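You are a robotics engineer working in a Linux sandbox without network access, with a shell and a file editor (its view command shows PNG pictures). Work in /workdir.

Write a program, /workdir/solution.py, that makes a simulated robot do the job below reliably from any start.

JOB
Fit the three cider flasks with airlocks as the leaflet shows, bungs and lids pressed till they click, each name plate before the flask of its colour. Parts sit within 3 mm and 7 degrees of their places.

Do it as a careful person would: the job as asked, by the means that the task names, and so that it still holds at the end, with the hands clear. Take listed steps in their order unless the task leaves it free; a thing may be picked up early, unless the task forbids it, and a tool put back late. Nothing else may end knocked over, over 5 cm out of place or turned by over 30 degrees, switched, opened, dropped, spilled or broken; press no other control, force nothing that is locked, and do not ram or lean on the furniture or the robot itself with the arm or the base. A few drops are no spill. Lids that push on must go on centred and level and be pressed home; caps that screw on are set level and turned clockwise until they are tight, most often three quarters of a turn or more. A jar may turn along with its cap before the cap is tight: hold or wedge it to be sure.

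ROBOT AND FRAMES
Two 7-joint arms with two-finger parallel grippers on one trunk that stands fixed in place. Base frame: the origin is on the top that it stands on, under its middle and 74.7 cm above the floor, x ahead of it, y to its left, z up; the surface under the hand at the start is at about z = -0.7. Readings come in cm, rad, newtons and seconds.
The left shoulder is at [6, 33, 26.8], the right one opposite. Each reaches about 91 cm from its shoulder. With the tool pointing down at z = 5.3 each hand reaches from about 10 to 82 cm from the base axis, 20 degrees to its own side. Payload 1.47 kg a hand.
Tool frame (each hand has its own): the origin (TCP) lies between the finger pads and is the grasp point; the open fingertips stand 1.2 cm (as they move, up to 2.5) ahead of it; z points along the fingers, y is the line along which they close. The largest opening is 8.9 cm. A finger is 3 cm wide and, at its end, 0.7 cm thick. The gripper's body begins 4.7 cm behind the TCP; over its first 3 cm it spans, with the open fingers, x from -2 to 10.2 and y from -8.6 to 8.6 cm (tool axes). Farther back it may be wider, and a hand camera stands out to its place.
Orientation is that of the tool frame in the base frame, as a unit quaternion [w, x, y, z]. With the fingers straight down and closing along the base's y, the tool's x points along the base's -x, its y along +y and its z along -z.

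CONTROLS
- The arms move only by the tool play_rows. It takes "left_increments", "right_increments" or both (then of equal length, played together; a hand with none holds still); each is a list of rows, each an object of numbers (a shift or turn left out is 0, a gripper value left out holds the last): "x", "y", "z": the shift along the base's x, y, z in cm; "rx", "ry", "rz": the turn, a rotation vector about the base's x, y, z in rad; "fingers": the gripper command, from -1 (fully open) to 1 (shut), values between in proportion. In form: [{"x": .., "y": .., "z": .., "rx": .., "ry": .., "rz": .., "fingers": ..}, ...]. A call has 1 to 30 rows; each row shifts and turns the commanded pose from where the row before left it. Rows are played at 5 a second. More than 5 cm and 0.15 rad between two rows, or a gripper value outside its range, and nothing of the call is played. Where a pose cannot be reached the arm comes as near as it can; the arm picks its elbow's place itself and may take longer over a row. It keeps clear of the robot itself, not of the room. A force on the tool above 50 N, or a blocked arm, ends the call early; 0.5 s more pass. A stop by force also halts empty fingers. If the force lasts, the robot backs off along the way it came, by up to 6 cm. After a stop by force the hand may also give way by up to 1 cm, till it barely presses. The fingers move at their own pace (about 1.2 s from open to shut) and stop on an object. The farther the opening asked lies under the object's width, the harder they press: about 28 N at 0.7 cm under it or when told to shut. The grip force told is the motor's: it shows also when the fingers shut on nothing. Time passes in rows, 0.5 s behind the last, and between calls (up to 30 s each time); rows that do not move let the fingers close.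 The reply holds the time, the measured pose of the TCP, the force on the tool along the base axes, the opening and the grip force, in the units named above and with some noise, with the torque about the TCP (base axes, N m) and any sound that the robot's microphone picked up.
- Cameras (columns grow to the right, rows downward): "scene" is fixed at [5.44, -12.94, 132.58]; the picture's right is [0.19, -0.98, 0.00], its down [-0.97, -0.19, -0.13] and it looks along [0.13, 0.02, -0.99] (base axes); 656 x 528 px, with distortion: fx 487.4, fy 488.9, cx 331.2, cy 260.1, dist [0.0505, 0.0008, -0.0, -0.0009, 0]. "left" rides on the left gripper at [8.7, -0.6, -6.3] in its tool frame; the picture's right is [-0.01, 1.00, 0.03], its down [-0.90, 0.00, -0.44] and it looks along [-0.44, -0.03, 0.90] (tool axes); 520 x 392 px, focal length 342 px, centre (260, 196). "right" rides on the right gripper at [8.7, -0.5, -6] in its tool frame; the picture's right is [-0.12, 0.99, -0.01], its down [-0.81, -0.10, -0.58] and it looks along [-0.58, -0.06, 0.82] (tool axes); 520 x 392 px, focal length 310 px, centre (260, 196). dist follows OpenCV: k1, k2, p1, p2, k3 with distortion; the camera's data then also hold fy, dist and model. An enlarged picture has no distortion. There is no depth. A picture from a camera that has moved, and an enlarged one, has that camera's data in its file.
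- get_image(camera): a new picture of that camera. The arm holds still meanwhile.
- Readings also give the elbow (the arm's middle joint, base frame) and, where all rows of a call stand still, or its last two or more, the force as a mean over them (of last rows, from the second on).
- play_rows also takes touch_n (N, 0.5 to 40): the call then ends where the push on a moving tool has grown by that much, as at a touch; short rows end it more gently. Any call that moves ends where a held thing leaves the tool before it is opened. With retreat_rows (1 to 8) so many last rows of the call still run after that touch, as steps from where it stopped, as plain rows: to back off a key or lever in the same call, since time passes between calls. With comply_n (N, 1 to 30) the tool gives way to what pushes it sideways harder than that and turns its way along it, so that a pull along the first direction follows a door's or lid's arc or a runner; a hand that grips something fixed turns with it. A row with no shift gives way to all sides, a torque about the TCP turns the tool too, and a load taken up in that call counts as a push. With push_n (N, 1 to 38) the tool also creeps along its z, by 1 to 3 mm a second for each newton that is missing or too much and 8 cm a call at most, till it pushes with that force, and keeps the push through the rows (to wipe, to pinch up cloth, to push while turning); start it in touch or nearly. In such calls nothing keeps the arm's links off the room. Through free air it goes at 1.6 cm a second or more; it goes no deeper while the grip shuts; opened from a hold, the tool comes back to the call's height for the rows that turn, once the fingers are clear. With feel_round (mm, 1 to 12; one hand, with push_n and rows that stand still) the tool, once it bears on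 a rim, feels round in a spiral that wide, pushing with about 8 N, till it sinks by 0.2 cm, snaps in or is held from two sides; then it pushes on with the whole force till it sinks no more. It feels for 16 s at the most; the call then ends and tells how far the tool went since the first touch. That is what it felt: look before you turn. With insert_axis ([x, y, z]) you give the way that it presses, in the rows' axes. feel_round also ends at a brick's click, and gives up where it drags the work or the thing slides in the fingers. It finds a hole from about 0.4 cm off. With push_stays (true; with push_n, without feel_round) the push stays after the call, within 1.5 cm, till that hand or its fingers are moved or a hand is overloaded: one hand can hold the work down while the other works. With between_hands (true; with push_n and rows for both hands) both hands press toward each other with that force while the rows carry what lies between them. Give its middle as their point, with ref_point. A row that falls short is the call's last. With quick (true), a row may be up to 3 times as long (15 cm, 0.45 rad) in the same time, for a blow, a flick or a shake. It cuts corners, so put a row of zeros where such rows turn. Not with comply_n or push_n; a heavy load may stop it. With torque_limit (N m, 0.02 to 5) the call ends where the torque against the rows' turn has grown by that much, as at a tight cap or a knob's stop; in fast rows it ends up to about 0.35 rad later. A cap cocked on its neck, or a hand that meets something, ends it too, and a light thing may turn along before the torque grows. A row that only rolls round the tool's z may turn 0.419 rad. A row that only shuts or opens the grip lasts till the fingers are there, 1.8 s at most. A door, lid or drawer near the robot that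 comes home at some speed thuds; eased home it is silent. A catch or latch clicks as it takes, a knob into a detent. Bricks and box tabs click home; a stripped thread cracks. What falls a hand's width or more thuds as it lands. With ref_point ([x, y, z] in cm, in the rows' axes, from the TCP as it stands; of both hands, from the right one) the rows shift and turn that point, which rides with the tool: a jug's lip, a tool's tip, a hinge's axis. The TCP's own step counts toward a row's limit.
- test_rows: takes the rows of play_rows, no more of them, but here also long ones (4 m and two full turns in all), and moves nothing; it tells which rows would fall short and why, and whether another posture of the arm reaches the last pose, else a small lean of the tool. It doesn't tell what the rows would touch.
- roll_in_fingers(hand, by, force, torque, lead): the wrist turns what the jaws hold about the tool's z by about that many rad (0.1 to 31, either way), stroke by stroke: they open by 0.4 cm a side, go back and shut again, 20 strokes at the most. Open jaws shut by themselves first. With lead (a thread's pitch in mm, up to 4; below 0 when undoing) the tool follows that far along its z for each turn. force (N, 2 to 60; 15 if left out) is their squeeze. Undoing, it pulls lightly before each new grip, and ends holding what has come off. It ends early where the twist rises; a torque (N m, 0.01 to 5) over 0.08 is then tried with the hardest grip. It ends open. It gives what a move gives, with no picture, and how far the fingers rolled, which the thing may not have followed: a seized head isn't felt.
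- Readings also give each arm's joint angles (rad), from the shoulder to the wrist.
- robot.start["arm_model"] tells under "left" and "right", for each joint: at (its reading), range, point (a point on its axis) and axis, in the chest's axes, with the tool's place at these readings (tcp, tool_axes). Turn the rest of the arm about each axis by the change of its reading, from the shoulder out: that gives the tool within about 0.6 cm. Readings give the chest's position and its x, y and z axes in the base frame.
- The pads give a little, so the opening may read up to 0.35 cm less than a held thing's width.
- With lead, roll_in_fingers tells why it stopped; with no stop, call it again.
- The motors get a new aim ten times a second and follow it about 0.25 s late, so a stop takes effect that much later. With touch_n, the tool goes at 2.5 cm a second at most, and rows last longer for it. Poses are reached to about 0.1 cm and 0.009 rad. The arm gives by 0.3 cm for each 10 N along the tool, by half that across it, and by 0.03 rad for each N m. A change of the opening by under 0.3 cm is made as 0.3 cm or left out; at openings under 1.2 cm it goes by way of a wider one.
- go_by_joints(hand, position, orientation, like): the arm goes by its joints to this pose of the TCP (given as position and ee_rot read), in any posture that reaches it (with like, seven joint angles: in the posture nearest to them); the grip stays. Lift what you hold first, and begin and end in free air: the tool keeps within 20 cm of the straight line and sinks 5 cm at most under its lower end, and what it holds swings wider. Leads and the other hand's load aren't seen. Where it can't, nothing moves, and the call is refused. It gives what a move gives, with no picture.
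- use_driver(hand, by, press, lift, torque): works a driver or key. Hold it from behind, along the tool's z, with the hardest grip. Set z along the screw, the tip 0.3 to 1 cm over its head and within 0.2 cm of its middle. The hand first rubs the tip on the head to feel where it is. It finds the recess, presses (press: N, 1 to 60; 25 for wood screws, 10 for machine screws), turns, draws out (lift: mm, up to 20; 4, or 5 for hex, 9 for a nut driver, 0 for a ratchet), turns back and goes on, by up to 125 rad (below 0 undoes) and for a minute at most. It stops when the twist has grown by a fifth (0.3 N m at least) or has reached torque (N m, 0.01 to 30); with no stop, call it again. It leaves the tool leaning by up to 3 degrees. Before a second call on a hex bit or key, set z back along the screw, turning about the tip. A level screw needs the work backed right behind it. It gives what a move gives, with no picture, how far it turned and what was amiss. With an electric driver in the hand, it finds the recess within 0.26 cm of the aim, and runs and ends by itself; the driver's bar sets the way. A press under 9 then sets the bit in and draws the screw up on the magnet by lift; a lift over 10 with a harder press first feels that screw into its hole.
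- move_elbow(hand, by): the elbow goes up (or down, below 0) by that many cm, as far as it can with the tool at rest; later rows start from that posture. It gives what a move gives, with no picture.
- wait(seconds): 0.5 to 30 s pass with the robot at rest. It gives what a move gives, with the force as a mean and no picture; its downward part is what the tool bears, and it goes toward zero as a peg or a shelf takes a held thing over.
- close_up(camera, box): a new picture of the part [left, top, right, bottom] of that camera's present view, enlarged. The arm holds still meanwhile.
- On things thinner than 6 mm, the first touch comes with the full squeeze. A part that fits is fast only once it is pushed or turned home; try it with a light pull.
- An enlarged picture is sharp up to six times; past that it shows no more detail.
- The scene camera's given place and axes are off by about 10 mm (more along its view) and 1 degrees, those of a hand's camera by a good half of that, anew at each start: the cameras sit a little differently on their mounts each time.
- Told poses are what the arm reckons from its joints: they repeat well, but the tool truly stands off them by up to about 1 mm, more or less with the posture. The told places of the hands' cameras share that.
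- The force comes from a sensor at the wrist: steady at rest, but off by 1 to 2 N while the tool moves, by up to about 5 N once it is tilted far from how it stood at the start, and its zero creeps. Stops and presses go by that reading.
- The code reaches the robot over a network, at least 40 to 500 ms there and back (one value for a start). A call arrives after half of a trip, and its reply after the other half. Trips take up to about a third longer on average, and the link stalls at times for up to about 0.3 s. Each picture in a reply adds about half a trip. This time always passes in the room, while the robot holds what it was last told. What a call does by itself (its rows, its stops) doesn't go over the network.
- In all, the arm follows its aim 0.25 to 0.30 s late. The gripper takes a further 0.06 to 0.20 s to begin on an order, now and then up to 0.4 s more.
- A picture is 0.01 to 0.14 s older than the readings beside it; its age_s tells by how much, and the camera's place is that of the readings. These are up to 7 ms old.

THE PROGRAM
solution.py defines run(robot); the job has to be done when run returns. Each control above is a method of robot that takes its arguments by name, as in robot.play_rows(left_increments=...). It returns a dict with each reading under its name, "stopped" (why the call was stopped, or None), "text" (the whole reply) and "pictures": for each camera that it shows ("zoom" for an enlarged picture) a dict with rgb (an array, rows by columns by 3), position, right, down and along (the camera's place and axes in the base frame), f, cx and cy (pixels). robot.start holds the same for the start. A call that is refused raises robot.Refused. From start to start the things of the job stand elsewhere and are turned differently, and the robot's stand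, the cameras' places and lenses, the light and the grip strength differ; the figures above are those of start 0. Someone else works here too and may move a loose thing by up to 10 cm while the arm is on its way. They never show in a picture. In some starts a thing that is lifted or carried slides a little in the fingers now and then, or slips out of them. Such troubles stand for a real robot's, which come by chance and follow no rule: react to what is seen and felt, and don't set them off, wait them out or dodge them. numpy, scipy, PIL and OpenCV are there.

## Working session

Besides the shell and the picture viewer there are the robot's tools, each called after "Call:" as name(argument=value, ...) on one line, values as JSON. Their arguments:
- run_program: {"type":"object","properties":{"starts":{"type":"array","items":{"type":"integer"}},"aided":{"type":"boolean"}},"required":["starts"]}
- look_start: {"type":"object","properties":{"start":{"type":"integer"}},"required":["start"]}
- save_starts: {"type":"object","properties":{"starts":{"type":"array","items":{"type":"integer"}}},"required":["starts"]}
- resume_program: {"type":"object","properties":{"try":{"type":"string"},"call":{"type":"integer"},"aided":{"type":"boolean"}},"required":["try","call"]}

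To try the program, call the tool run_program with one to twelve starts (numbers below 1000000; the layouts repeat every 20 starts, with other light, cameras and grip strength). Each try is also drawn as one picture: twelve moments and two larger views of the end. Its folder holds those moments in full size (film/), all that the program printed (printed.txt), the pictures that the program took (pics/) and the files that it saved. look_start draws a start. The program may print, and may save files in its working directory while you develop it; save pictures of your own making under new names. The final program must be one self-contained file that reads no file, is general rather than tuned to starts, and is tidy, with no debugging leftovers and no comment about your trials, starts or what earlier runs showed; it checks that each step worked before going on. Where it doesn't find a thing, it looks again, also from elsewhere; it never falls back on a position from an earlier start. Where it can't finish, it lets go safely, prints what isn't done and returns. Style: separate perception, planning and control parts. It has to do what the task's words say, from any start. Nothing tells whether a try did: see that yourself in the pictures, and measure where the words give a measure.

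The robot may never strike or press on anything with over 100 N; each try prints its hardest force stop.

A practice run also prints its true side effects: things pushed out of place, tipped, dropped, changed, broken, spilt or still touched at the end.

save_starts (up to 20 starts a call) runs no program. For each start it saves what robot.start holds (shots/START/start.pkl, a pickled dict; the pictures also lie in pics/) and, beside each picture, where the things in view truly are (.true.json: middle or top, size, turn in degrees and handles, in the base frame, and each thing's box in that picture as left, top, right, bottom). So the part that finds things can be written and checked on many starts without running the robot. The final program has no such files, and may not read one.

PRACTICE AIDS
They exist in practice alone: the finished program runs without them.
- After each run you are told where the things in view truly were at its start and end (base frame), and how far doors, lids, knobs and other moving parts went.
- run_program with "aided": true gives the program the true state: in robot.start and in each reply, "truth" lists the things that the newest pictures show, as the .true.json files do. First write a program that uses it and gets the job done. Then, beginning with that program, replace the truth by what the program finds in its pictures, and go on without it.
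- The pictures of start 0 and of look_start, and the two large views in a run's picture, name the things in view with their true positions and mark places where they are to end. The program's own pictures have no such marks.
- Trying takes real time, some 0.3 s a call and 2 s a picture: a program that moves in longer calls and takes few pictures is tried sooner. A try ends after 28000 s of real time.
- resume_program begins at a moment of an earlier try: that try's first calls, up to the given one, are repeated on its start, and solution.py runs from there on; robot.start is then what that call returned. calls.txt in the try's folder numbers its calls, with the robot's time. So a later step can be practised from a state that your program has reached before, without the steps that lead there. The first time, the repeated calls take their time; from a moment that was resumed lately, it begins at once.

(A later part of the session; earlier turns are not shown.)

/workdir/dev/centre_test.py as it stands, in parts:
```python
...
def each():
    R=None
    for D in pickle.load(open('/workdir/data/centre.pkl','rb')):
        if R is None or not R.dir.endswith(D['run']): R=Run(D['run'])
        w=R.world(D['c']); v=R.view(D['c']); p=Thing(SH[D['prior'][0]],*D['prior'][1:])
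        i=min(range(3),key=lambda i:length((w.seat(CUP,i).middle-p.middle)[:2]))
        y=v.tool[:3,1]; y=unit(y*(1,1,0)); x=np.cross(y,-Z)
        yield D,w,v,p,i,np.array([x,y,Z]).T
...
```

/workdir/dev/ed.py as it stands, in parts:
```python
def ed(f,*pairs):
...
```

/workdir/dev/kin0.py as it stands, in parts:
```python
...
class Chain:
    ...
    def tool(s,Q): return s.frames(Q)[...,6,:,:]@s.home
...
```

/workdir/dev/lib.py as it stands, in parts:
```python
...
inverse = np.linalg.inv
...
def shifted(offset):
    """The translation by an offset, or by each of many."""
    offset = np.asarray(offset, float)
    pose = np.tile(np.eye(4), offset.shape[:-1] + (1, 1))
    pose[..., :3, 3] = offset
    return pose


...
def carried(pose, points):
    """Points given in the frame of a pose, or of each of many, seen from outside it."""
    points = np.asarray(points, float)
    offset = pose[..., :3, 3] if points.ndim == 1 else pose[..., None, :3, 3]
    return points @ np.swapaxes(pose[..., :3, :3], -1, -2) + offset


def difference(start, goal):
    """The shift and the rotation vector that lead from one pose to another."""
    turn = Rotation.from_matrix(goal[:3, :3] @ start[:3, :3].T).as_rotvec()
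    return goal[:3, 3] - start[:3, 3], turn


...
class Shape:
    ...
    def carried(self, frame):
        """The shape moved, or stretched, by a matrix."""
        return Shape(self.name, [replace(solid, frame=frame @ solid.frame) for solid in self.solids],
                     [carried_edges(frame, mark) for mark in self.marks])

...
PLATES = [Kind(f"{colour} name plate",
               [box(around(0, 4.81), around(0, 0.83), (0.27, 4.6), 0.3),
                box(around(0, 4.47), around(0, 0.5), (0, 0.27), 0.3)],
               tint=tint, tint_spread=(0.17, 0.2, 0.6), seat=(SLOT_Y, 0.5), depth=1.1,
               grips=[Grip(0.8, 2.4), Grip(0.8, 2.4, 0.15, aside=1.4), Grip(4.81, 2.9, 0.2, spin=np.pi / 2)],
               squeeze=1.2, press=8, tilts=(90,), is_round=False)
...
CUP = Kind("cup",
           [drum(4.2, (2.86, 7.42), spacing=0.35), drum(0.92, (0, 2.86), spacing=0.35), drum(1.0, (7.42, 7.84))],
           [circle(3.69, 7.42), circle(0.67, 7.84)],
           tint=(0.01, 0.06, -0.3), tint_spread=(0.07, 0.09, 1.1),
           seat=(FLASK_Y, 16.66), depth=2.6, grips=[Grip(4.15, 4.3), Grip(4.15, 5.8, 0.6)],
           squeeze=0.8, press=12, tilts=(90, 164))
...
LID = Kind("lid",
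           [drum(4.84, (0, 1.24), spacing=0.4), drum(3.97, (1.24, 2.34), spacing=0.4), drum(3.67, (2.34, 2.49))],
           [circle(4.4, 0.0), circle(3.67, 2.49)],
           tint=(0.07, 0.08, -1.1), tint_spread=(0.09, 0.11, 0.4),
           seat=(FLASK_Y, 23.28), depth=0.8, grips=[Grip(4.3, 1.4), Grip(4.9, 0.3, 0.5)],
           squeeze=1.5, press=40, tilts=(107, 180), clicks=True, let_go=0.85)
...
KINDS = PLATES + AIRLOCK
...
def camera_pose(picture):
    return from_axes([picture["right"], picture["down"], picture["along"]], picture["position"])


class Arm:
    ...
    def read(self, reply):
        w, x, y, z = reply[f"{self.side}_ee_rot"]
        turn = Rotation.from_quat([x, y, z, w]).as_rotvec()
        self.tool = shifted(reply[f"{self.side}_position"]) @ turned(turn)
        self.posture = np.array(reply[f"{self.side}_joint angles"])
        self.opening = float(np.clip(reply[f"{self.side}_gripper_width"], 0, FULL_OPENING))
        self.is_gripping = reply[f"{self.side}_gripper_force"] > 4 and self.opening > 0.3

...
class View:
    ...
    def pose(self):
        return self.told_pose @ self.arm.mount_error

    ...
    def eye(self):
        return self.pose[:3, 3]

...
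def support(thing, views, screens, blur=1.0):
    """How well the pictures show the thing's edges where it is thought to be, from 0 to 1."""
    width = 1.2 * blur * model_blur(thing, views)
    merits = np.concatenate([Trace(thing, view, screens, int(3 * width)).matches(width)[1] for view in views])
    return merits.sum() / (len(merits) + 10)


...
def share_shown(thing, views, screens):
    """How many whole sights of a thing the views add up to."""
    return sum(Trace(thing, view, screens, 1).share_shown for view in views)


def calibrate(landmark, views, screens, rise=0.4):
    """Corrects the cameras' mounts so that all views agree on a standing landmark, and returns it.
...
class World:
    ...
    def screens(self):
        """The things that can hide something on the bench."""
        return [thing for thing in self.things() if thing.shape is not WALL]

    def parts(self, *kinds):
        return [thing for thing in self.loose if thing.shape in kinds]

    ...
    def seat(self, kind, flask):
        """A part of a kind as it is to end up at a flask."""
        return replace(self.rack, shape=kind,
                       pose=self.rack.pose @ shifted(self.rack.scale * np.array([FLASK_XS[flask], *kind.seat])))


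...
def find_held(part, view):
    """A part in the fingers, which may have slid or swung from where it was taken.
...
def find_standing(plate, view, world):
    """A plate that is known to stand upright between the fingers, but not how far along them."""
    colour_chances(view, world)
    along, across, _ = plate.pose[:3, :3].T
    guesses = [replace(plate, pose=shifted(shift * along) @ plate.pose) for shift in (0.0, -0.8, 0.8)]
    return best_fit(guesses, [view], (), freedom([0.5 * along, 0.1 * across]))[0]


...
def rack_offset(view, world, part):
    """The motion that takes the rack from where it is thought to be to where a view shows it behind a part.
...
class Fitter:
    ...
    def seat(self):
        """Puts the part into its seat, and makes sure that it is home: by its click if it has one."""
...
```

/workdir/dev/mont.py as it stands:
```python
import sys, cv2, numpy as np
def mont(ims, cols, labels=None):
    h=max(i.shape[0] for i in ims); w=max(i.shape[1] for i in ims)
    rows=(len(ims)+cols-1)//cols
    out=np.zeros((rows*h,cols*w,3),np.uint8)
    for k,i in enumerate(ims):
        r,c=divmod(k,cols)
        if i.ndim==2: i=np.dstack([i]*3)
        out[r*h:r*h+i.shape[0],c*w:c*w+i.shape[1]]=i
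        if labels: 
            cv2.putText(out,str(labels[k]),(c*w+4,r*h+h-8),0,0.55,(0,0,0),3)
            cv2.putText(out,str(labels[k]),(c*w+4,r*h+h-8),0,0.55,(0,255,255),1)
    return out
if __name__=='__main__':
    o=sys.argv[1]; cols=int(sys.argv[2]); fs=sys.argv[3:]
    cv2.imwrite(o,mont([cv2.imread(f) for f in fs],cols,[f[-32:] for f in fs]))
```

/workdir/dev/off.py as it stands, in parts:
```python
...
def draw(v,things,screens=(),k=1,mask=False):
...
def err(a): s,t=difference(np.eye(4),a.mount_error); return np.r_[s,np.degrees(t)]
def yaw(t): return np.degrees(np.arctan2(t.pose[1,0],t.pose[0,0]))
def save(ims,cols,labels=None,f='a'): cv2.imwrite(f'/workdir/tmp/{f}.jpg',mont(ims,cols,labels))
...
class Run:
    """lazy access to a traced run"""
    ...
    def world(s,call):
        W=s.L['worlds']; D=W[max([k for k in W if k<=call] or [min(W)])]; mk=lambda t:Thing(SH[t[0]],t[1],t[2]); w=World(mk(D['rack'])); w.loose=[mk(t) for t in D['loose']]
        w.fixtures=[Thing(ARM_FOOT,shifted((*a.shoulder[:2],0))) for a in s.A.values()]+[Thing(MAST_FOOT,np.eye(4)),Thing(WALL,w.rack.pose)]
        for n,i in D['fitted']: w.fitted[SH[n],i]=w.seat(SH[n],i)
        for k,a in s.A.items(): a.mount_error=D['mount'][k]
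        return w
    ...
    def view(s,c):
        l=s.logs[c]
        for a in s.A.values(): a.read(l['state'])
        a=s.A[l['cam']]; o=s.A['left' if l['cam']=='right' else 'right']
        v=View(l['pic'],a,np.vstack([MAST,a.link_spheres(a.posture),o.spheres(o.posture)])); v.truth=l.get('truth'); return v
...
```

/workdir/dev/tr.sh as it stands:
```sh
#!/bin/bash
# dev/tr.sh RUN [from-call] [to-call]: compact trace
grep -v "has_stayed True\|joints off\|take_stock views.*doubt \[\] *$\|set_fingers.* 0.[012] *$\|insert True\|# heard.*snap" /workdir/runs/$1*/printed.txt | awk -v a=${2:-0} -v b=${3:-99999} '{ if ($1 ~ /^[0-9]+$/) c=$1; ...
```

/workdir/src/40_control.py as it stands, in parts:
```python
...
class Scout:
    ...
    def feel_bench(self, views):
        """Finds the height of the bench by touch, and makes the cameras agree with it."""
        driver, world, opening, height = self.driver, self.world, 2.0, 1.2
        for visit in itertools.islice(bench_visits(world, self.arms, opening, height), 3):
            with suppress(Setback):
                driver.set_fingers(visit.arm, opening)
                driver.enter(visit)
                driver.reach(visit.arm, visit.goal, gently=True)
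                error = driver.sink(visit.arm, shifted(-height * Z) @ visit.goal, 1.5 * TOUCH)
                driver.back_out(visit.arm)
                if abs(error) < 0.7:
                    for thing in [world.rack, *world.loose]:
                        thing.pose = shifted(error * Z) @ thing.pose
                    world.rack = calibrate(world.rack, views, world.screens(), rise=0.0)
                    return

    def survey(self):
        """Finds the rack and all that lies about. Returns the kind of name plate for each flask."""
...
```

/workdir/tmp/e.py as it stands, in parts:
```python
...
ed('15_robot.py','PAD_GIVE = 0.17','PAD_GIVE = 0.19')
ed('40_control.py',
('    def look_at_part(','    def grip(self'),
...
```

```bash
cd /workdir/dev; cat > t3.py <<'E'
from off import *
np.set_printoptions(precision=3,formatter={'float':lambda x:'%+.3f'%x})
for d in sorted(glob.glob('/workdir/runs/039*')+glob.glob('/workdir/runs/04[12]*')):
    R=Run(d.split('/')[-1]); E={'left':[],'right':[]}; ages=[]
    for c,l in R.logs.items():
        a=R.A[l['cam']]; a.read(l['state']); t=camera_pose(l['pic'])@inverse(a.mount)
        E[l['cam']].append(np.concatenate(difference(np.eye(4),inverse(a.tool)@t))); ages.append(l['pic'].get('age_s'))
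    for k,e in E.items(): print(d[-3:],k[0],len(e),np.median(e,0),np.std(e,0))
    print(ages[:8])
c=R.L['calls'][572]; print(c[0],{k:v for k,v in c[2].items() if k not in('pictures','truth')})
E
python t3.py; cat held_test.py | head -40
```

```text
120 l 19 [-0.016 -0.024 +0.002 -0.001 -0.000 -0.001] [+0.013 +0.027 +0.025 +0.001 +0.001 +0.001]
120 r 56 [-0.005 +0.020 -0.011 -0.000 -0.000 +0.000] [+0.016 +0.018 +0.023 +0.001 +0.001 +0.001]
[0.039, 0.043, 0.035, 0.055, 0.039, 0.052, 0.027, 0.031]
122 l 21 [-0.003 -0.019 -0.010 +0.001 -0.000 -0.000] [+0.017 +0.023 +0.014 +0.001 +0.001 +0.001]
122 r 63 [-0.021 -0.028 -0.006 +0.001 +0.000 -0.001] [+0.019 +0.018 +0.022 +0.001 +0.001 +0.001]
[0.096, 0.099, 0.089, 0.082, 0.086, 0.067, 0.094, 0.084]
128 l 29 [+0.021 +0.006 +0.011 +0.001 +0.002 +0.000] [+0.022 +0.024 +0.032 +0.001 +0.001 +0.001]
128 r 42 [+0.014 -0.037 -0.004 +0.001 +0.001 -0.001] [+0.030 +0.025 +0.028 +0.001 +0.001 +0.001]
[0.036, 0.03, 0.033, 0.03, 0.038, 0.034, 0.018, 0.029]
125 l 17 [-0.036 +0.002 +0.015 -0.000 -0.002 -0.001] [+0.016 +0.018 +0.040 +0.001 +0.001 +0.001]
125 r 66 [-0.014 +0.026 -0.043 +0.001 -0.001 +0.000] [+0.022 +0.025 +0.027 +0.001 +0.001 +0.001]
[0.03, 0.039, 0.022, 0.034, 0.025, 0.021, 0.039, 0.035]
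121 l 55 [-0.010 +0.002 -0.027 +0.000 -0.001 -0.001] [+0.035 +0.033 +0.046 +0.001 +0.001 +0.001]
121 r 19 [-0.005 -0.019 -0.004 +0.000 -0.001 +0.000] [+0.027 +0.019 +0.041 +0.001 +0.002 +0.001]
[0.022, 0.023, 0.042, 0.032, 0.03, 0.027, 0.027, 0.039]
129 l 27 [-0.010 -0.009 +0.003 +0.000 +0.001 +0.001] [+0.024 +0.029 +0.033 +0.001 +0.002 +0.001]
129 r 54 [-0.004 -0.001 -0.001 +0.003 +0.000 +0.000] [+0.025 +0.028 +0.035 +0.001 +0.001 +0.001]
[0.047, 0.028, 0.026, 0.025, 0.022, 0.026, 0.042, 0.037]
132 l 45 [-0.010 -0.003 -0.035 +0.001 -0.001 +0.001] [+0.024 +0.027 +0.035 +0.002 +0.001 +0.002]
132 r 79 [-0.042 +0.025 -0.011 +0.002 -0.001 +0.000] [+0.028 +0.044 +0.034 +0.002 +0.001 +0.001]
[0.039, 0.02, 0.027, 0.045, 0.043, 0.015, 0.032, 0.044]
136 l 17 [+0.023 -0.002 +0.016 +0.001 +0.002 +0.001] [+0.026 +0.026 +0.039 +0.001 +0.001 +0.001]
136 r 62 [+0.019 +0.012 +0.014 -0.000 +0.001 -0.001] [+0.020 +0.032 +0.031 +0.001 +0.001 +0.001]
[0.085, 0.091, 0.086, 0.1, 0.09, 0.085, 0.095, 0.081]
get_image {'stopped': None, 'text': 'taken', 'taken': ''}
"""re-runs the first find_held of each transfer; prior = true pick pose + logged follow_up error"""
from off import *
def cases(run):
    R=Run(run); part=None
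    for ln in R.txt.splitlines():
        m=re.match(r' *(\d+) +\d+ (\w+) (.*)',ln)
        if not m: continue
        c=int(m[1])
        if m[2]=='next_transfer': part=None; load=None
        if m[2]=='follow_up' and part is None:
            k,p,t=re.match(r'(.*?)@\[(.*?)\]/(\d+)',m[3]).groups(); k=SH[k]; p=np.array(p.split(),float); w=R.world(c)
            tt=[x for x in R.logs[c]['truth'] or [] if NAMES.get(x['name']) is k]
            if int(t) or not tt: part=False; continue
            part=thing_of(min(tt,key=lambda x:length(x['centre']-p)),w.rack.scale,w.table); true0=part.middle; part.pose=shifted(p-part.middle)@part.pose
        if m[2]=='set_fingers' and part and load is None:
            side='left' if 'left_increments' in R.L['calls'][c-1][1] else 'right'; a=R.A[side]; a.read(R.L['calls'][c-1][2])
            ih=inverse(a.tool)@part.pose; load=replace(part,pose=shifted(-replace(part,pose=ih).middle*Y)@ih); true0=carried(inverse(a.tool),true0)
        if m[2]=='find_held' and part and load:
            w=R.world(c); v=R.view(c); p=replace(load,pose=v.tool@load.pose); tt=[x for x in v.truth if NAMES.get(x['name']) is p.shape]; part=False
            if tt: t=min(tt,key=lambda x:length(x['centre']-p.middle)); yield c,w,v,p,np.array(t['centre']),carried(inverse(v.tool),t['centre'])-true0
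if __name__=='__main__':
  for run in sys.argv[1:]:
    for c,w,v,p,t,slide in cases(run):
        r=find_held(p,v); R3=v.tool[:3,:3]; e=(r.middle-t)@R3
        if length(e)>0.2 or length(slide[[0,2]])>0.2 or length(difference(p.pose,r.pose)[1])>.03: print(run,c,p.shape.name[:6],'true slide',slide[[0,2]],'moved',(r.middle-p.middle)@R3,round(np.degrees(length(difference(p.pose,r.pose)[1]))),'err',e)
```

```bash
cd /workdir/dev; cat cc.py; python cc.py 042_start121 412 422; python cc.py 042_start121 442 461; cat > t3.py <<'E'
from off import *
R=Run('042_start121'); w=R.world(416)
np.set_printoptions(precision=3)
for i in range(3): print(w.seat(CUP,i).middle,w.seat(LID,i).middle)
print(R.view(416).tool, R.view(445).tool)
E
python t3.py
```

```text
from off import *
R=Run(sys.argv[1]); C=R.L['calls']
args=list(map(int,sys.argv[2:]))
for a,b in zip(args[::2],args[1::2]):
  for j in range(a-1,b):
    n,k,r=C[j]
    if not isinstance(r,dict): continue
    h='left' if ('left_increments' in k or k.get('hand')=='left' or k.get('camera')=='left') else 'right'
    if h+'_position' not in r: print(j+1,n); continue
    p=np.array(r[h+'_position'])
    T={t['name'].split()[-1]:t for t in r.get('truth') or [] if length((t['centre']-p)[:2])<3.5 and t['centre'][2]>12}
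    rows=k.get(h+'_increments')
    s=''
    if rows: s=str([round(sum(x.get(key,0) for x in rows),2) for key in 'xyz'])+f' n{len(rows)} t{k.get("touch_n")}'
    print(j+1,n[:4],h[0],s,p,'F',r[h+'_force'],'w',r[h+'_gripper_width'],r.get('heard') or '',' '.join(f"{a}{t['centre']}/{t['tilt']}" for a,t in T.items()))
  print()
412 play l [0.01, 0.02, 22.38] n8 tNone [63.25  9.36 34.97] F [-1.0, 0.3, 0.1] w 3.99  lid[63.1, 9.5, 32.3]/1
413 go_b l  [46.81 22.43 34.95] F [-1.0, 0.4, 0.5] w 3.99  cup[46.7, 22.5, 18.2]/0 bell[46.8, 22.4, 20.4]/0 lid[46.7, 22.6, 32.3]/1 bung[46.7, 22.5, 15.6]/0
414 play l [-0.0, -0.04, -0.17] n1 tNone [46.77 22.32 34.76] F [-0.9, 0.6, 0.5] w 3.99  cup[46.7, 22.5, 18.2]/0 bell[46.8, 22.4, 20.4]/0 lid[46.7, 22.5, 32.1]/0 bung[46.7, 22.5, 15.6]/0
415 play l [0.04, 0.07, -7.38] n3 tNone [46.84 22.39 27.45] F [-1.0, 0.6, 0.8] w 3.99  cup[46.7, 22.5, 18.2]/0 bell[46.8, 22.4, 20.4]/0 lid[46.7, 22.6, 24.8]/1 bung[46.7, 22.5, 15.6]/0
416 get_image
417 play l [-0.01, -0.22, 0.23] n1 tNone [46.81 22.18 27.64] F [-0.6, 0.3, 0.6] w 3.99  cup[46.7, 22.5, 18.2]/0 bell[46.8, 22.4, 20.4]/0 lid[46.7, 22.4, 25.0]/0 bung[46.7, 22.5, 15.6]/0
418 play l [0.02, -0.01, -2.06] n6 t4.0 [46.85 22.15 25.63] F [-0.9, 0.4, 0.3] w 3.99  cup[46.7, 22.5, 18.2]/0 bell[46.8, 22.4, 20.4]/0 lid[46.8, 22.3, 23.0]/0 bung[46.7, 22.5, 15.6]/0
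419 play l [-0.01, 0.02, 0.02] n1 tNone [46.85 22.16 25.65] F [-0.8, 0.3, 0.3] w 3.99  cup[46.7, 22.5, 18.2]/0 bell[46.8, 22.4, 20.4]/0 lid[46.8, 22.3, 23.0]/0 bung[46.7, 22.5, 15.6]/0
420 play l [-0.01, 0.01, 0.01] n1 tNone [46.85 22.16 25.65] F [-0.9, 0.4, 0.4] w 3.99  cup[46.7, 22.5, 18.2]/0 bell[46.8, 22.4, 20.4]/0 lid[46.8, 22.3, 23.0]/0 bung[46.7, 22.5, 15.6]/0
421 play l [0, 0, 0] n2 tNone [46.83 22.2  25.64] F [-0.7, 0.5, 0.5] w 4.68  cup[46.7, 22.5, 18.2]/0 bell[46.8, 22.4, 20.4]/0 lid[46.7, 22.5, 22.0]/0 bung[46.7, 22.5, 15.6]/0
422 play l [0.0, 0.0, 1.12] n1 tNone [46.8  22.21 26.73] F [-0.9, 0.2, 0.8] w 4.72  cup[46.7, 22.5, 18.2]/0 bell[46.8, 22.4, 20.4]/0 lid[46.7, 22.5, 22.0]/0 bung[46.7, 22.5, 15.6]/0

442 go_b l  [56.75 28.37 34.93] F [-1.1, 0.4, 0.6] w 3.93  cup[56.6, 28.4, 18.2]/0 bell[56.6, 28.3, 20.4]/0 bung[56.7, 28.4, 15.6]/0 lid[56.6, 28.6, 32.3]/0
443 play l [-0.02, -0.07, -0.15] n1 tNone [56.69 28.27 34.8 ] F [-1.2, 0.4, 0.4] w 3.93  cup[56.6, 28.4, 18.2]/0 bell[56.6, 28.3, 20.4]/0 bung[56.7, 28.4, 15.6]/0 lid[56.6, 28.5, 32.2]/0
444 play l [0.04, 0.03, -7.42] n3 tNone [56.77 28.29 27.4 ] F [-1.0, 0.6, 0.3] w 3.93  cup[56.6, 28.4, 18.2]/0 bell[56.6, 28.3, 20.4]/0 bung[56.7, 28.4, 15.6]/0 lid[56.6, 28.5, 24.8]/0
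445 get_image
446 play l [-0.0, -0.19, 0.25] n1 tNone [56.72 28.03 27.58] F [-1.0, 0.3, 0.4] w 3.93  cup[56.6, 28.4, 18.2]/0 bell[56.6, 28.3, 20.4]/0 bung[56.7, 28.4, 15.6]/0 lid[56.6, 28.2, 25.0]/0
447 play l [0.05, 0.07, -2.03] n6 t4.0 [56.78 28.15 25.54] F [-0.9, 0.3, 0.5] w 3.93  cup[56.6, 28.4, 18.2]/0 bell[56.6, 28.3, 20.4]/0 bung[56.7, 28.4, 15.6]/0 lid[56.7, 28.3, 22.9]/0
448 play l [-0.0, -0.03, 0.05] n1 tNone [56.79 28.15 25.59] F [-0.8, 0.4, 0.4] w 3.93  cup[56.6, 28.4, 18.2]/0 bell[56.6, 28.3, 20.4]/0 bung[56.7, 28.4, 15.6]/0 lid[56.7, 28.3, 23.0]/0
449 play l [-0.01, -0.02, 0.02] n1 tNone [56.8  28.12 25.7 ] F [-1.0, 0.2, 0.6] w 3.93  cup[56.6, 28.4, 18.2]/0 bell[56.6, 28.3, 20.4]/0 bung[56.7, 28.4, 15.6]/0 lid[56.7, 28.3, 23.1]/0
450 play l [-0.02, -0.01, -0.11] n1 tNone [56.75 28.04 25.59] F [-1.3, 0.3, 0.6] w 3.93  cup[56.6, 28.4, 18.2]/0 bell[56.6, 28.3, 20.4]/0 bung[56.7, 28.4, 15.6]/0 lid[56.7, 28.2, 23.0]/0
451 play l [0.01, 0.03, -0.06] n1 tNone [56.81 28.14 25.48] F [-1.2, 0.4, 0.6] w 3.93  cup[56.6, 28.4, 18.2]/0 bell[56.6, 28.3, 20.4]/0 bung[56.7, 28.4, 15.6]/0 lid[56.7, 28.3, 22.9]/0
452 play l [-0.02, -0.02, 0.08] n1 tNone [56.75 28.03 25.6 ] F [-1.2, 0.5, 0.5] w 3.93  cup[56.6, 28.4, 18.2]/0 bell[56.6, 28.3, 20.4]/0 bung[56.7, 28.4, 15.6]/0 lid[56.6, 28.2, 23.0]/0
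453 play l [0.01, 0.04, 0.02] n1 tNone [56.82 28.15 25.58] F [-1.1, 0.3, 0.5] w 3.93  cup[56.6, 28.4, 18.2]/0 bell[56.6, 28.3, 20.4]/0 bung[56.7, 28.4, 15.6]/0 lid[56.7, 28.3, 23.0]/0
454 play l [-0.03, -0.02, -0.05] n1 tNone [56.75 28.05 25.58] F [-0.9, 0.2, 0.5] w 3.93  cup[56.6, 28.4, 18.2]/0 bell[56.6, 28.3, 20.4]/0 bung[56.7, 28.4, 15.6]/0 lid[56.6, 28.2, 23.0]/0
455 play l [0.01, 0.02, -0.05] n1 tNone [56.75 28.08 25.57] F [-1.0, 0.3, 0.5] w 3.93  cup[56.6, 28.4, 18.2]/0 bell[56.6, 28.3, 20.4]/0 bung[56.7, 28.4, 15.6]/0 lid[56.7, 28.3, 22.9]/0
456 play l [0, 0, 0] n2 tNone [56.75 28.08 25.57] F [-1.0, 0.3, 0.5] w 4.72  cup[56.6, 28.4, 18.2]/0 bell[56.7, 28.1, 20.4]/4 bung[56.7, 28.4, 15.6]/0 lid[56.6, 28.3, 22.0]/0
457 play l [0.0, 0.0, 1.17] n1 tNone [56.71 28.05 26.68] F [-1.1, 0.4, 0.5] w 4.72  cup[56.6, 28.4, 18.2]/0 bell[56.7, 28.0, 20.4]/0 bung[56.7, 28.4, 15.6]/0 lid[56.6, 28.3, 22.0]/0
458 play l [0, 0, 0] n2 tNone [56.72 28.05 26.66] F [-1.1, 0.4, 0.5] w 1.51  cup[56.6, 28.4, 18.2]/0 bell[56.7, 28.0, 20.4]/0 bung[56.7, 28.4, 15.6]/0 lid[56.6, 28.3, 22.0]/0
459 play l [0.0, 0.25, 0.08] n1 tNone [56.71 28.3  26.75] F [-1.3, 0.3, 0.3] w 1.51  cup[56.6, 28.4, 18.2]/0 bell[56.7, 28.0, 20.4]/0 bung[56.7, 28.4, 15.6]/0 lid[56.6, 28.3, 22.0]/0
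460 play l [0.0, 0.0, -5.61] n23 t40 [56.82 28.33 25.46] F [-2.2, 0.8, 3.3] w 1.51 snap cup[56.7, 28.4, 18.2]/0 bell[56.7, 28.0, 20.4]/1 bung[56.7, 28.4, 15.6]/0 lid[56.7, 28.4, 21.8]/0
461 play l [-0.11, -0.03, 1.29] n1 tNone [56.61 28.29 26.65] F [-1.0, 0.4, 0.5] w 1.47  cup[56.7, 28.4, 18.2]/0 bell[56.7, 28.0, 20.4]/1 bung[56.7, 28.4, 15.6]/0 lid[56.7, 28.4, 21.8]/0

[56.728 28.298 18.246] [56.728 28.298 21.891]
[46.806 22.387 18.246] [46.806 22.387 21.891]
[36.884 16.476 18.246] [36.884 16.476 21.891]
[[ 0.515 -0.857 -0.002 46.84 ]
 [-0.857 -0.515 -0.002 22.412]
 [ 0.001  0.003 -1.    27.461]
 [ 0.     0.     0.     1.   ]] [[ 0.515 -0.857 -0.004 56.754]
 [-0.857 -0.515 -0.003 28.307]
 [ 0.     0.005 -1.    27.416]
 [ 0.     0.     0.     1.   ]]
```

```bash
cd /workdir/dev; cat > t3.py <<'E'
from off import *
from centre_test import each
np.set_printoptions(precision=3)
ims=[]
for D,w,v,p,i,A in each():
    if D['run'][-3:] in('121','129') and p.shape is LID:
        held=find_held(p,v); cup=w.seat(CUP,i); cup=replace(cup,pose=rack_offset(v,w,held)@cup.pose)
        print(D['c'],p.middle,held.middle,(held.middle-p.middle)@v.tool[:3,:3],D['held'],'cup',cup.middle,D['cup'],[t['centre'] for t in v.truth if 'lid' in t['name']])
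        ims.append(draw(v,[held,cup],[held,v.fingers],k=2)[230:780,250:800])
save(ims,3)
E
python t3.py
```

```text
416 [46.832 22.41  24.851] [47.067 22.626 24.677] [-0.064 -0.313  0.173] [46.719 22.602 24.808] cup [47.042 22.461 18.246] [46.7 22.5 18.2] [[46.7, 22.6, 24.8], [9.9, -12.1, 0.4], [46.4, -3.4, 0.4]]
445 [56.732 28.317 24.807] [56.974 28.524 24.666] [-0.053 -0.315  0.139] [56.609 28.502 24.817] cup [56.972 28.38  18.246] [56.6 28.4 18.2] [[46.8, 22.5, 21.8], [9.9, -12.1, 0.4], [56.6, 28.5, 24.8]]
476 [ 39.845 -18.613  29.427] [ 39.762 -18.588  29.321] [-0.07  -0.051  0.106] [ 39.836 -18.593  29.405] cup [ 39.946 -18.578  22.157] [ 40.  -18.6  22.1] [[64.3, -35.9, 1.3], [39.9, -18.6, 29.4], [71.5, -34.5, 1.3]]
514 [32.327 -7.497 29.234] [32.242 -7.52  29.131] [-0.073 -0.049  0.103] [32.323 -7.508 29.181] cup [32.257 -7.438 22.157] [32.3 -7.5 22.1] [[32.3, -7.5, 29.2], [40.0, -18.6, 26.4], [71.5, -34.5, 1.3]]
549 [ 47.391 -29.587  29.08 ] [ 47.454 -29.529  28.955] [ 0.068 -0.051  0.126] [ 47.512 -29.58   29.008] cup [ 47.692 -29.696  22.157] [ 47.7 -29.8  22.1] [[32.3, -7.5, 26.4], [40.0, -18.6, 26.4], [47.5, -29.6, 29.0]]
```

View /workdir/tmp/a.jpg

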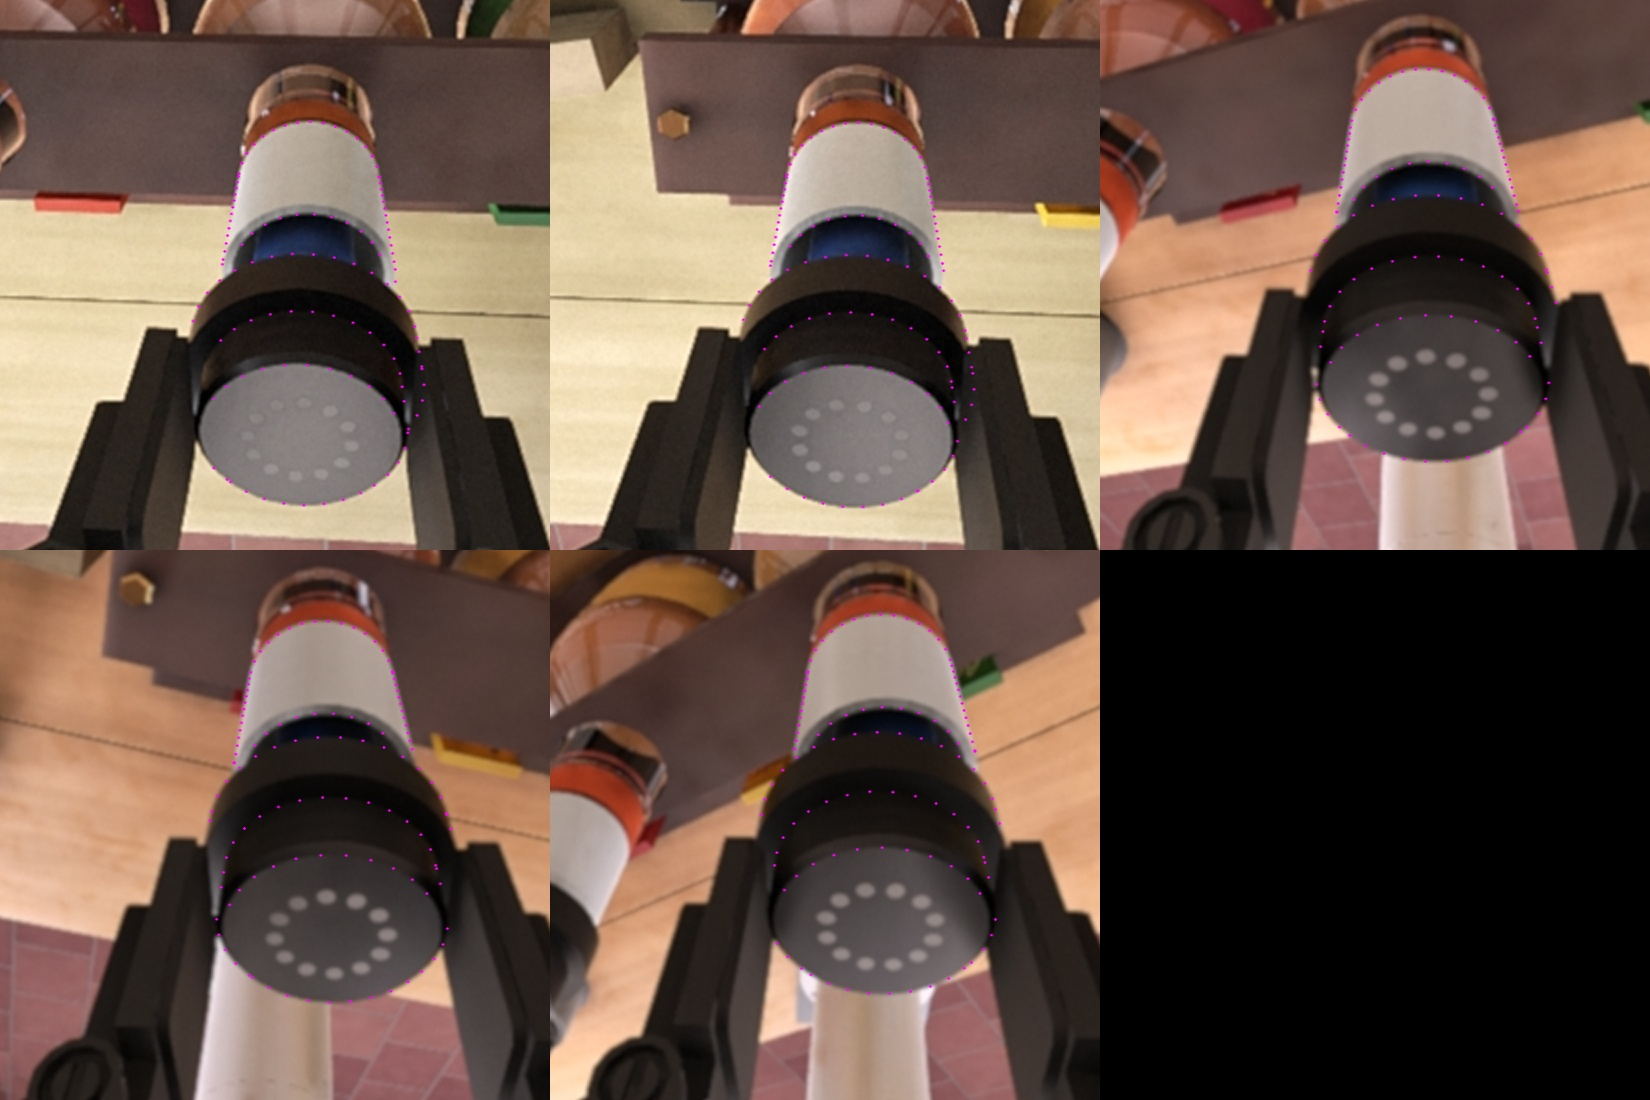

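```bash
cd /workdir/dev; python - <<'E'
from ed import ed
ed('40_control.py','''                    world.rack = calibrate(world.rack, views, world.screens(), rise=0.0)
''','''                    world.rack = calibrate(world.rack, views, world.screens(), rise=0.0)
                    for part in world.parts(*KINDS):
                        part.scale = world.rack.scale
''')
E
cd ..; python dev/build.py dev/x_dev.py; cd dev; cat > t3.py <<'E'
from off import *
np.set_printoptions(precision=3)
R=Run('042_start121'); w=R.world(60)
cs=[c for c in sorted(R.logs) if c<=24]; V=[R.view(c) for c in cs]
for a in R.A.values(): print(a.side,err(a))
for c,v in zip(cs,V): print(c,v.arm.side,v.eye,support(w.rack,[v],w.screens()),share_shown(w.rack,[v],w.screens()), v.pose[:3,0]@w.rack.pose[:3,:3])
save([draw(v,[w.rack],w.screens()+[v.fingers],k=1.5) for v in V if v.arm.side=='left'][-4:],2)
for i in range(3):
    w.rack=calibrate(w.rack,V,w.screens(),rise=0)
    print(w.rack.pose[:3,3],w.rack.scale,*[err(a) for a in R.A.values()])
E
python t3.py
```

```text
2468 lines
left [-0.625  0.046 -1.432 -0.42  -0.032  0.109]
right [-0.217  0.17   0.563  1.063  0.093 -0.023]
2 left [48.639 49.81  71.499] 0.6137012562279974 0.9865470852017937 [ 0.155  0.987 -0.05 ]
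4 right [ 47.22  -13.827  71.09 ] 0.5593337249663318 0.678082191780822 [ 0.145  0.989 -0.021]
7 right [23.326 10.977 44.674] 0.5714311402127193 1.0 [-0.005 -1.     0.003]
9 right [60.354 -0.588 42.263] 0.5769872752140032 0.9769230769230769 [ 0.867  0.382 -0.319]
11 right [62.844 11.598 47.248] 0.5381072199014719 0.9855072463768116 [ 0.157  0.895 -0.417]
13 right [37.919 29.38  51.757] 0.5987393844316544 1.0 [-0.792  0.585  0.174]
17 left [27.548 10.603 49.083] 0.6132631078945256 1.0 [ 0.514 -0.824 -0.239]
19 left [61.296 -1.44  43.925] 0.6076497493165426 0.9774436090225563 [ 0.866  0.383 -0.321]
22 left [69.023 38.604 45.839] 0.5906031898430809 0.9913419913419913 [0.714 0.495 0.494]
24 left [39.575 34.388 53.265] 0.48892927575757766 0.9954545454545455 [-0.015 -0.966 -0.258]
[45.459 24.648 -0.769] 0.9239194266688452 [-0.636  0.037 -1.435 -0.427 -0.023  0.116] [-0.211  0.172  0.565  1.064  0.088 -0.021]
[45.456 24.648 -0.769] 0.9240050318242512 [-0.62   0.045 -1.435 -0.421 -0.038  0.114] [-0.215  0.156  0.559  1.047  0.091 -0.018]
[45.459 24.65  -0.769] 0.9238804739720153 [-0.625  0.048 -1.432 -0.417 -0.032  0.11 ] [-0.216  0.173  0.564  1.066  0.092 -0.021]
```

View /workdir/tmp/a.jpg

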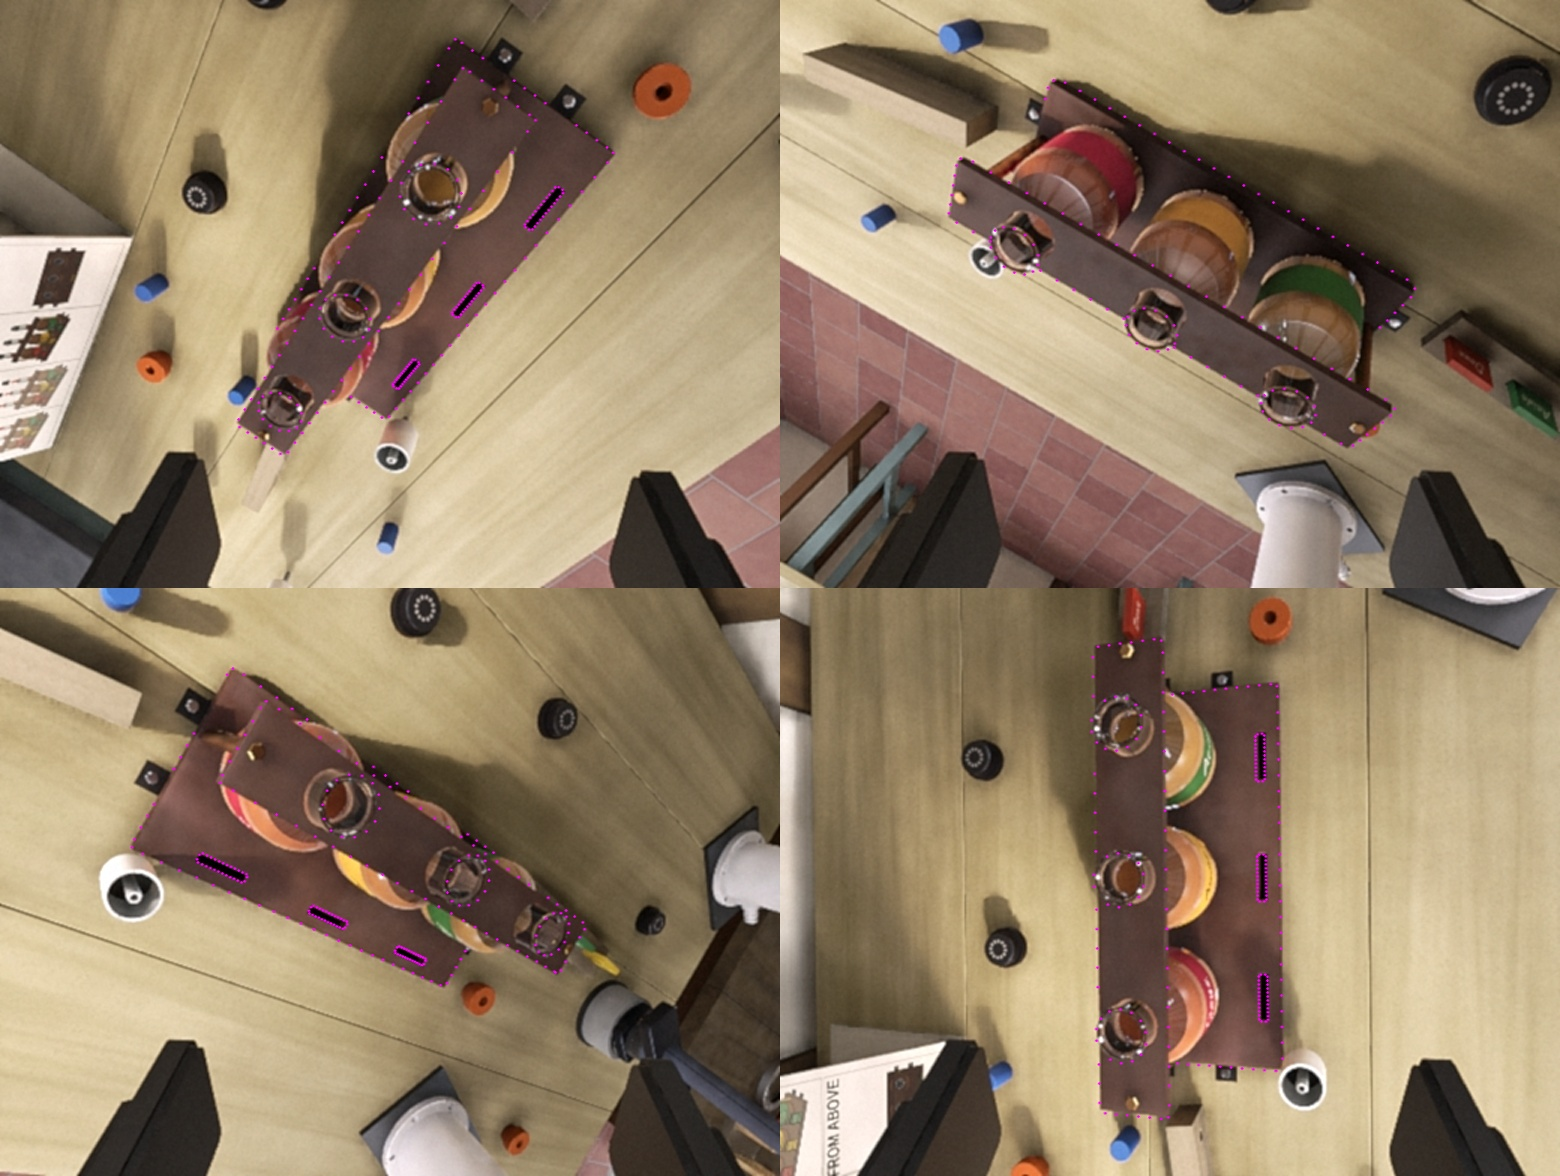

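```bash
cd /workdir/dev; ./tr.sh 042_start136 30 260 | cut -c1-200
```

```text
 34 100 sink 6.0 -> 0.20 c0 
 36 104 calibrate [18.1 -33.7 -0.66] 0.997 0.61 
 36 104 ==== None (6s)
 38 116 look_at [10.53 -61.59 1.34] 
 40 120 look_at [10.53 -61.59 1.34] 
 40 120 take_stock views 2 missing [] doubt [yellow@[25.6 -46.34 2.23]/0] 
 40 120 ==== right red@[8.83 -77.14 2.24]/0 w0.8 tilt 38->38 seat True 
 44 134 follow_up red@[8.75 -77.07 2.24]/0 err[-0.05 0.03 0.04]/0 s0.62 l0.60
 49 144 set_fingers -0.40 -> 0.82 27.9 
 57 163 sink 4.0 -> -0.04 c0 
 60 168 set_fingers -0.40 -> 0.82 28.0 
 61 168 find_standing moved [-0.01 -0.09 0.] err[0.06 -0.1 0.04]/0 
 61 168 rack_offset [0.04 0.06 0.] 
 65 174 sink 4.0 -> 0.91 c0 
 66 176 sink 8.0 -> -0.02 c0 
 66 176 insert_edge_on True c0 
 67 178 sink 8 -> 0.00 c0 
 71 182 rack_offset [-0.04 -0.03 0.] 
 71 182 find_seated [0. 0.08 0.]/0 err[0.06 0.05 0.03]/0 
 72 186 ==== right green@[9.6 -69.47 2.24]/0 w0.8 tilt 67->67 seat True 
 77 197 follow_up green@[9.63 -69.26 2.24]/0 err[-0.07 0.04 0.04]/0 s0.61 l0.57
 82 208 set_fingers -0.40 -> 0.82 27.7 
 89 224 sink 4.0 -> 0.05 c0 
 92 228 set_fingers -0.40 -> 0.82 28.2 
 93 228 find_standing moved [0.06 -0.1 -0.] err[-0.11 0.11 0.04]/0 
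 93 228 rack_offset [0.14 -0.13 0.] 
 97 234 sink 4.0 -> 1.08 c0 
 98 236 sink 8.0 -> 1.08 c0 
 102 241 sink 4.0 -> 1.06 c0 
 103 243 sink 8.0 -> 1.06 c0 
 107 248 sink 4.0 -> 1.06 c0 
 108 249 sink 8.0 -> 1.04 c0 
 112 255 sink 4.0 -> 1.08 c0 
 113 256 sink 8.0 -> 1.08 c0 
 117 262 sink 4.0 -> 1.08 c0 
 118 264 sink 8.0 -> 1.05 c0 
 118 264 insert_edge_on False c0 
 122 271 sink 4.0 -> 0.01 c0 
 125 276 set_fingers -0.40 -> 0.82 28.3 
 126 276 find_standing moved [0.02 -0. -0.] err[-0. 0.04 0.04]/0 
 126 276 rack_offset [0.21 -0.19 0.] 
 130 282 sink 4.0 -> 1.09 c0 
 131 284 sink 8.0 -> 1.07 c0 
 135 289 sink 4.0 -> 1.08 c0 
 136 290 sink 8.0 -> 1.08 c0 
 140 296 sink 4.0 -> 1.04 c0 
 141 297 sink 8.0 -> 1.04 c0 
 145 303 sink 4.0 -> 1.09 c0 
 146 304 sink 8.0 -> 1.09 c0 
 150 310 sink 4.0 -> 1.09 c0 
 151 311 sink 8.0 -> 1.08 c0 
 151 311 insert_edge_on False c0 
 155 319 sink 4.0 -> -0.01 c0 
 158 323 set_fingers -0.40 -> 0.82 28.0 
 159 323 find_standing moved [-0. -0.12 -0.] err[-0.11 0.08 0.04]/0 
 159 323 rack_offset [0.24 -0.24 0.] 
 163 330 sink 4.0 -> 1.11 c0 
 164 331 sink 8.0 -> 1.11 c0 
 168 336 sink 4.0 -> 1.07 c0 
 169 338 sink 8.0 -> 1.06 c0 
 173 343 sink 4.0 -> 1.08 c0 
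 174 345 sink 8.0 -> 1.08 c0 
 178 350 sink 4.0 -> 1.06 c0 
 179 351 sink 8.0 -> 1.06 c0 
 183 357 sink 4.0 -> 1.09 c0 
 184 358 sink 8.0 -> 1.09 c0 
 184 358 insert_edge_on False c0 
Setback: the green does not go into its place.
 191 373 find_held moved [0. 0. 0.] 0.0deg err[-0.17 0.12 0.02]/1 
 193 377 sink 4.0 -> 0.84 c0 
 194 378 sink 4.0 -> 0.83 c0 
 195 380 sink 4.0 -> -0.04 c0 
 199 388 ==== right green@[9.63 -69.26 2.24]/0 w0.8 tilt 45->45 seat True 
 203 395 follow_up green@[9.82 -69.3 2.24]/0 err[-0.08 -0. 0.04]/0 s0.62 l0.51
 208 406 set_fingers -0.40 -> 0.82 28.4 
 216 425 sink 4.0 -> -0.03 c0 
 219 430 set_fingers -0.40 -> 0.82 28.1 
 220 430 find_standing moved [-0.07 -0.07 -0.] err[-0.05 0.04 0.04]/1 
 220 430 rack_offset [-0.14 -0.02 0.] 
 224 436 sink 4.0 -> 1.00 c0 
 225 437 sink 8.0 -> 0.94 c0 
 229 442 sink 4.0 -> 1.12 c0 
 230 444 sink 8.0 -> 1.12 c0 
 234 450 sink 4.0 -> 1.10 c0 
 235 451 sink 8.0 -> 1.09 c0 
 239 456 sink 4.0 -> 1.11 c0 
 240 458 sink 8.0 -> 1.11 c0 
 244 463 sink 4.0 -> 1.10 c0 
 245 465 sink 8.0 -> 1.05 c0 
 245 465 insert_edge_on False c0 
 249 473 sink 4.0 -> -0.05 c0 
 252 477 set_fingers -0.40 -> 0.82 28.3 
 253 477 find_standing moved [0.03 -0.06 0.] err[-0.06 0.04 0.04]/0 
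 253 477 rack_offset [-0.14 0.03 0.] 
 257 483 sink 4.0 -> 0.97 c0 
 258 486 sink 8.0 -> -0.02 c0 
 258 486 insert_edge_on True c0 
 259 487 sink 8 -> 0.00 c0 
```

```bash
cd /workdir/dev; cat > t3.py <<'E'
from off import *
R=Run('042_start136'); C=R.L['calls']; w=R.world(93); A=w.rack.pose[:3,:3]; print(yaw(w.rack))
g=lambda j:[t for t in C[j-1][2].get('truth') or [] if 'green' in t['name']][0]
home=g(259); print(home, w.seat(PLATES[2],2).middle)
for j in (65,98,103,108,113,118,131,136,141,164,169,174,225,230,235,240,245,257,258):
    try: t=g(j); print(j,(np.subtract(t['centre'],home['centre']))@A,t['yaw'],t['tilt'],C[j-1][2]['right_force'])
    except Exception: pass
ims=[]
for c in (61,93,159,220):
    v=R.view(c); w=R.world(c); s=w.seat(PLATES[2 if c>61 else 0],2 if c>61 else 0); p=replace(s,pose=shifted(1.1*Z-.8*A[:,1])@s.pose)
    p=find_standing(p,v,w); off=rack_offset(v,w,p); print(c,(carried(off,s.middle)-s.middle)@A,np.degrees(difference(np.eye(4),off)[1]))
    ims.append(draw(v,[replace(w.rack,pose=off@w.rack.pose),p],[p,v.fingers],k=1.5))
save(ims,2)
E
python t3.py
```

```text
-101.03324827383041
{'name': 'green name plate', 'centre': [8.9, -44.7, 2.1], 'size': [4.8, 0.8, 4.6], 'yaw': 79.0, 'tilt': 0, 'foot_top_z': [-0.2, 4.4]} [  8.89 -44.6    2.13]
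65 [23.99  5.49  0.1 ] 84.0 0 [1.4, -0.2, -0.1]
98 [0.04 0.31 1.1 ] 79.0 0 [-1.9, 0.1, -2.1]
103 [0.35 0.27 1.1 ] 79.0 0 [-2.1, 0.3, -2.2]
108 [-0.25  0.26  1.1 ] 79.0 0 [-1.8, 0.3, -2.5]
113 [0.65 0.33 1.1 ] 79.0 1 [-1.6, 0.2, -1.7]
118 [-0.47  0.32  1.1 ] 79.0 1 [-1.8, -0.3, -1.1]
131 [0.16 0.23 1.1 ] 79.0 0 [-1.6, 0.7, -2.7]
136 [0.45 0.29 1.1 ] 79.0 1 [-1.8, 0.0, -1.4]
141 [-0.25  0.26  1.1 ] 79.0 1 [-1.9, -0.1, -1.6]
164 [0.12 0.43 1.1 ] 79.0 0 [-1.9, 0.4, -2.2]
169 [0.41 0.49 1.1 ] 79.0 0 [-1.9, 0.4, -2.2]
174 [-0.17  0.37  1.1 ] 79.0 1 [-1.7, 0.2, -1.9]
225 [ 0.02 -0.1   0.9 ] 80.0 1 [-1.8, 0.1, -1.6]
230 [ 0.31 -0.04  1.1 ] 79.0 0 [-1.5, -0.2, -0.9]
235 [-0.29 -0.06  1.1 ] 80.0 0 [-1.7, 0.6, -0.4]
240 [ 0.53 -0.1   1.1 ] 79.0 0 [-1.6, 0.3, -0.9]
245 [-0.69 -0.13  1.1 ] 80.0 1 [-1.4, 0.4, -1.2]
257 [-0.1  -0.02  1.  ] 79.0 0 [-1.5, -0.3, -1.5]
258 [-0.1  -0.02  0.  ] 79.0 0 [-1.6, 0.1, -0.9]
61 [-0.07  0.03  0.  ] [ 0.   0.  -0.2]
93 [0.1  0.16 0.  ] [0.   0.   0.17]
159 [0.18 0.28 0.  ] [0.   0.   0.58]
220 [ 0.04 -0.13  0.  ] [0.   0.   0.26]
```

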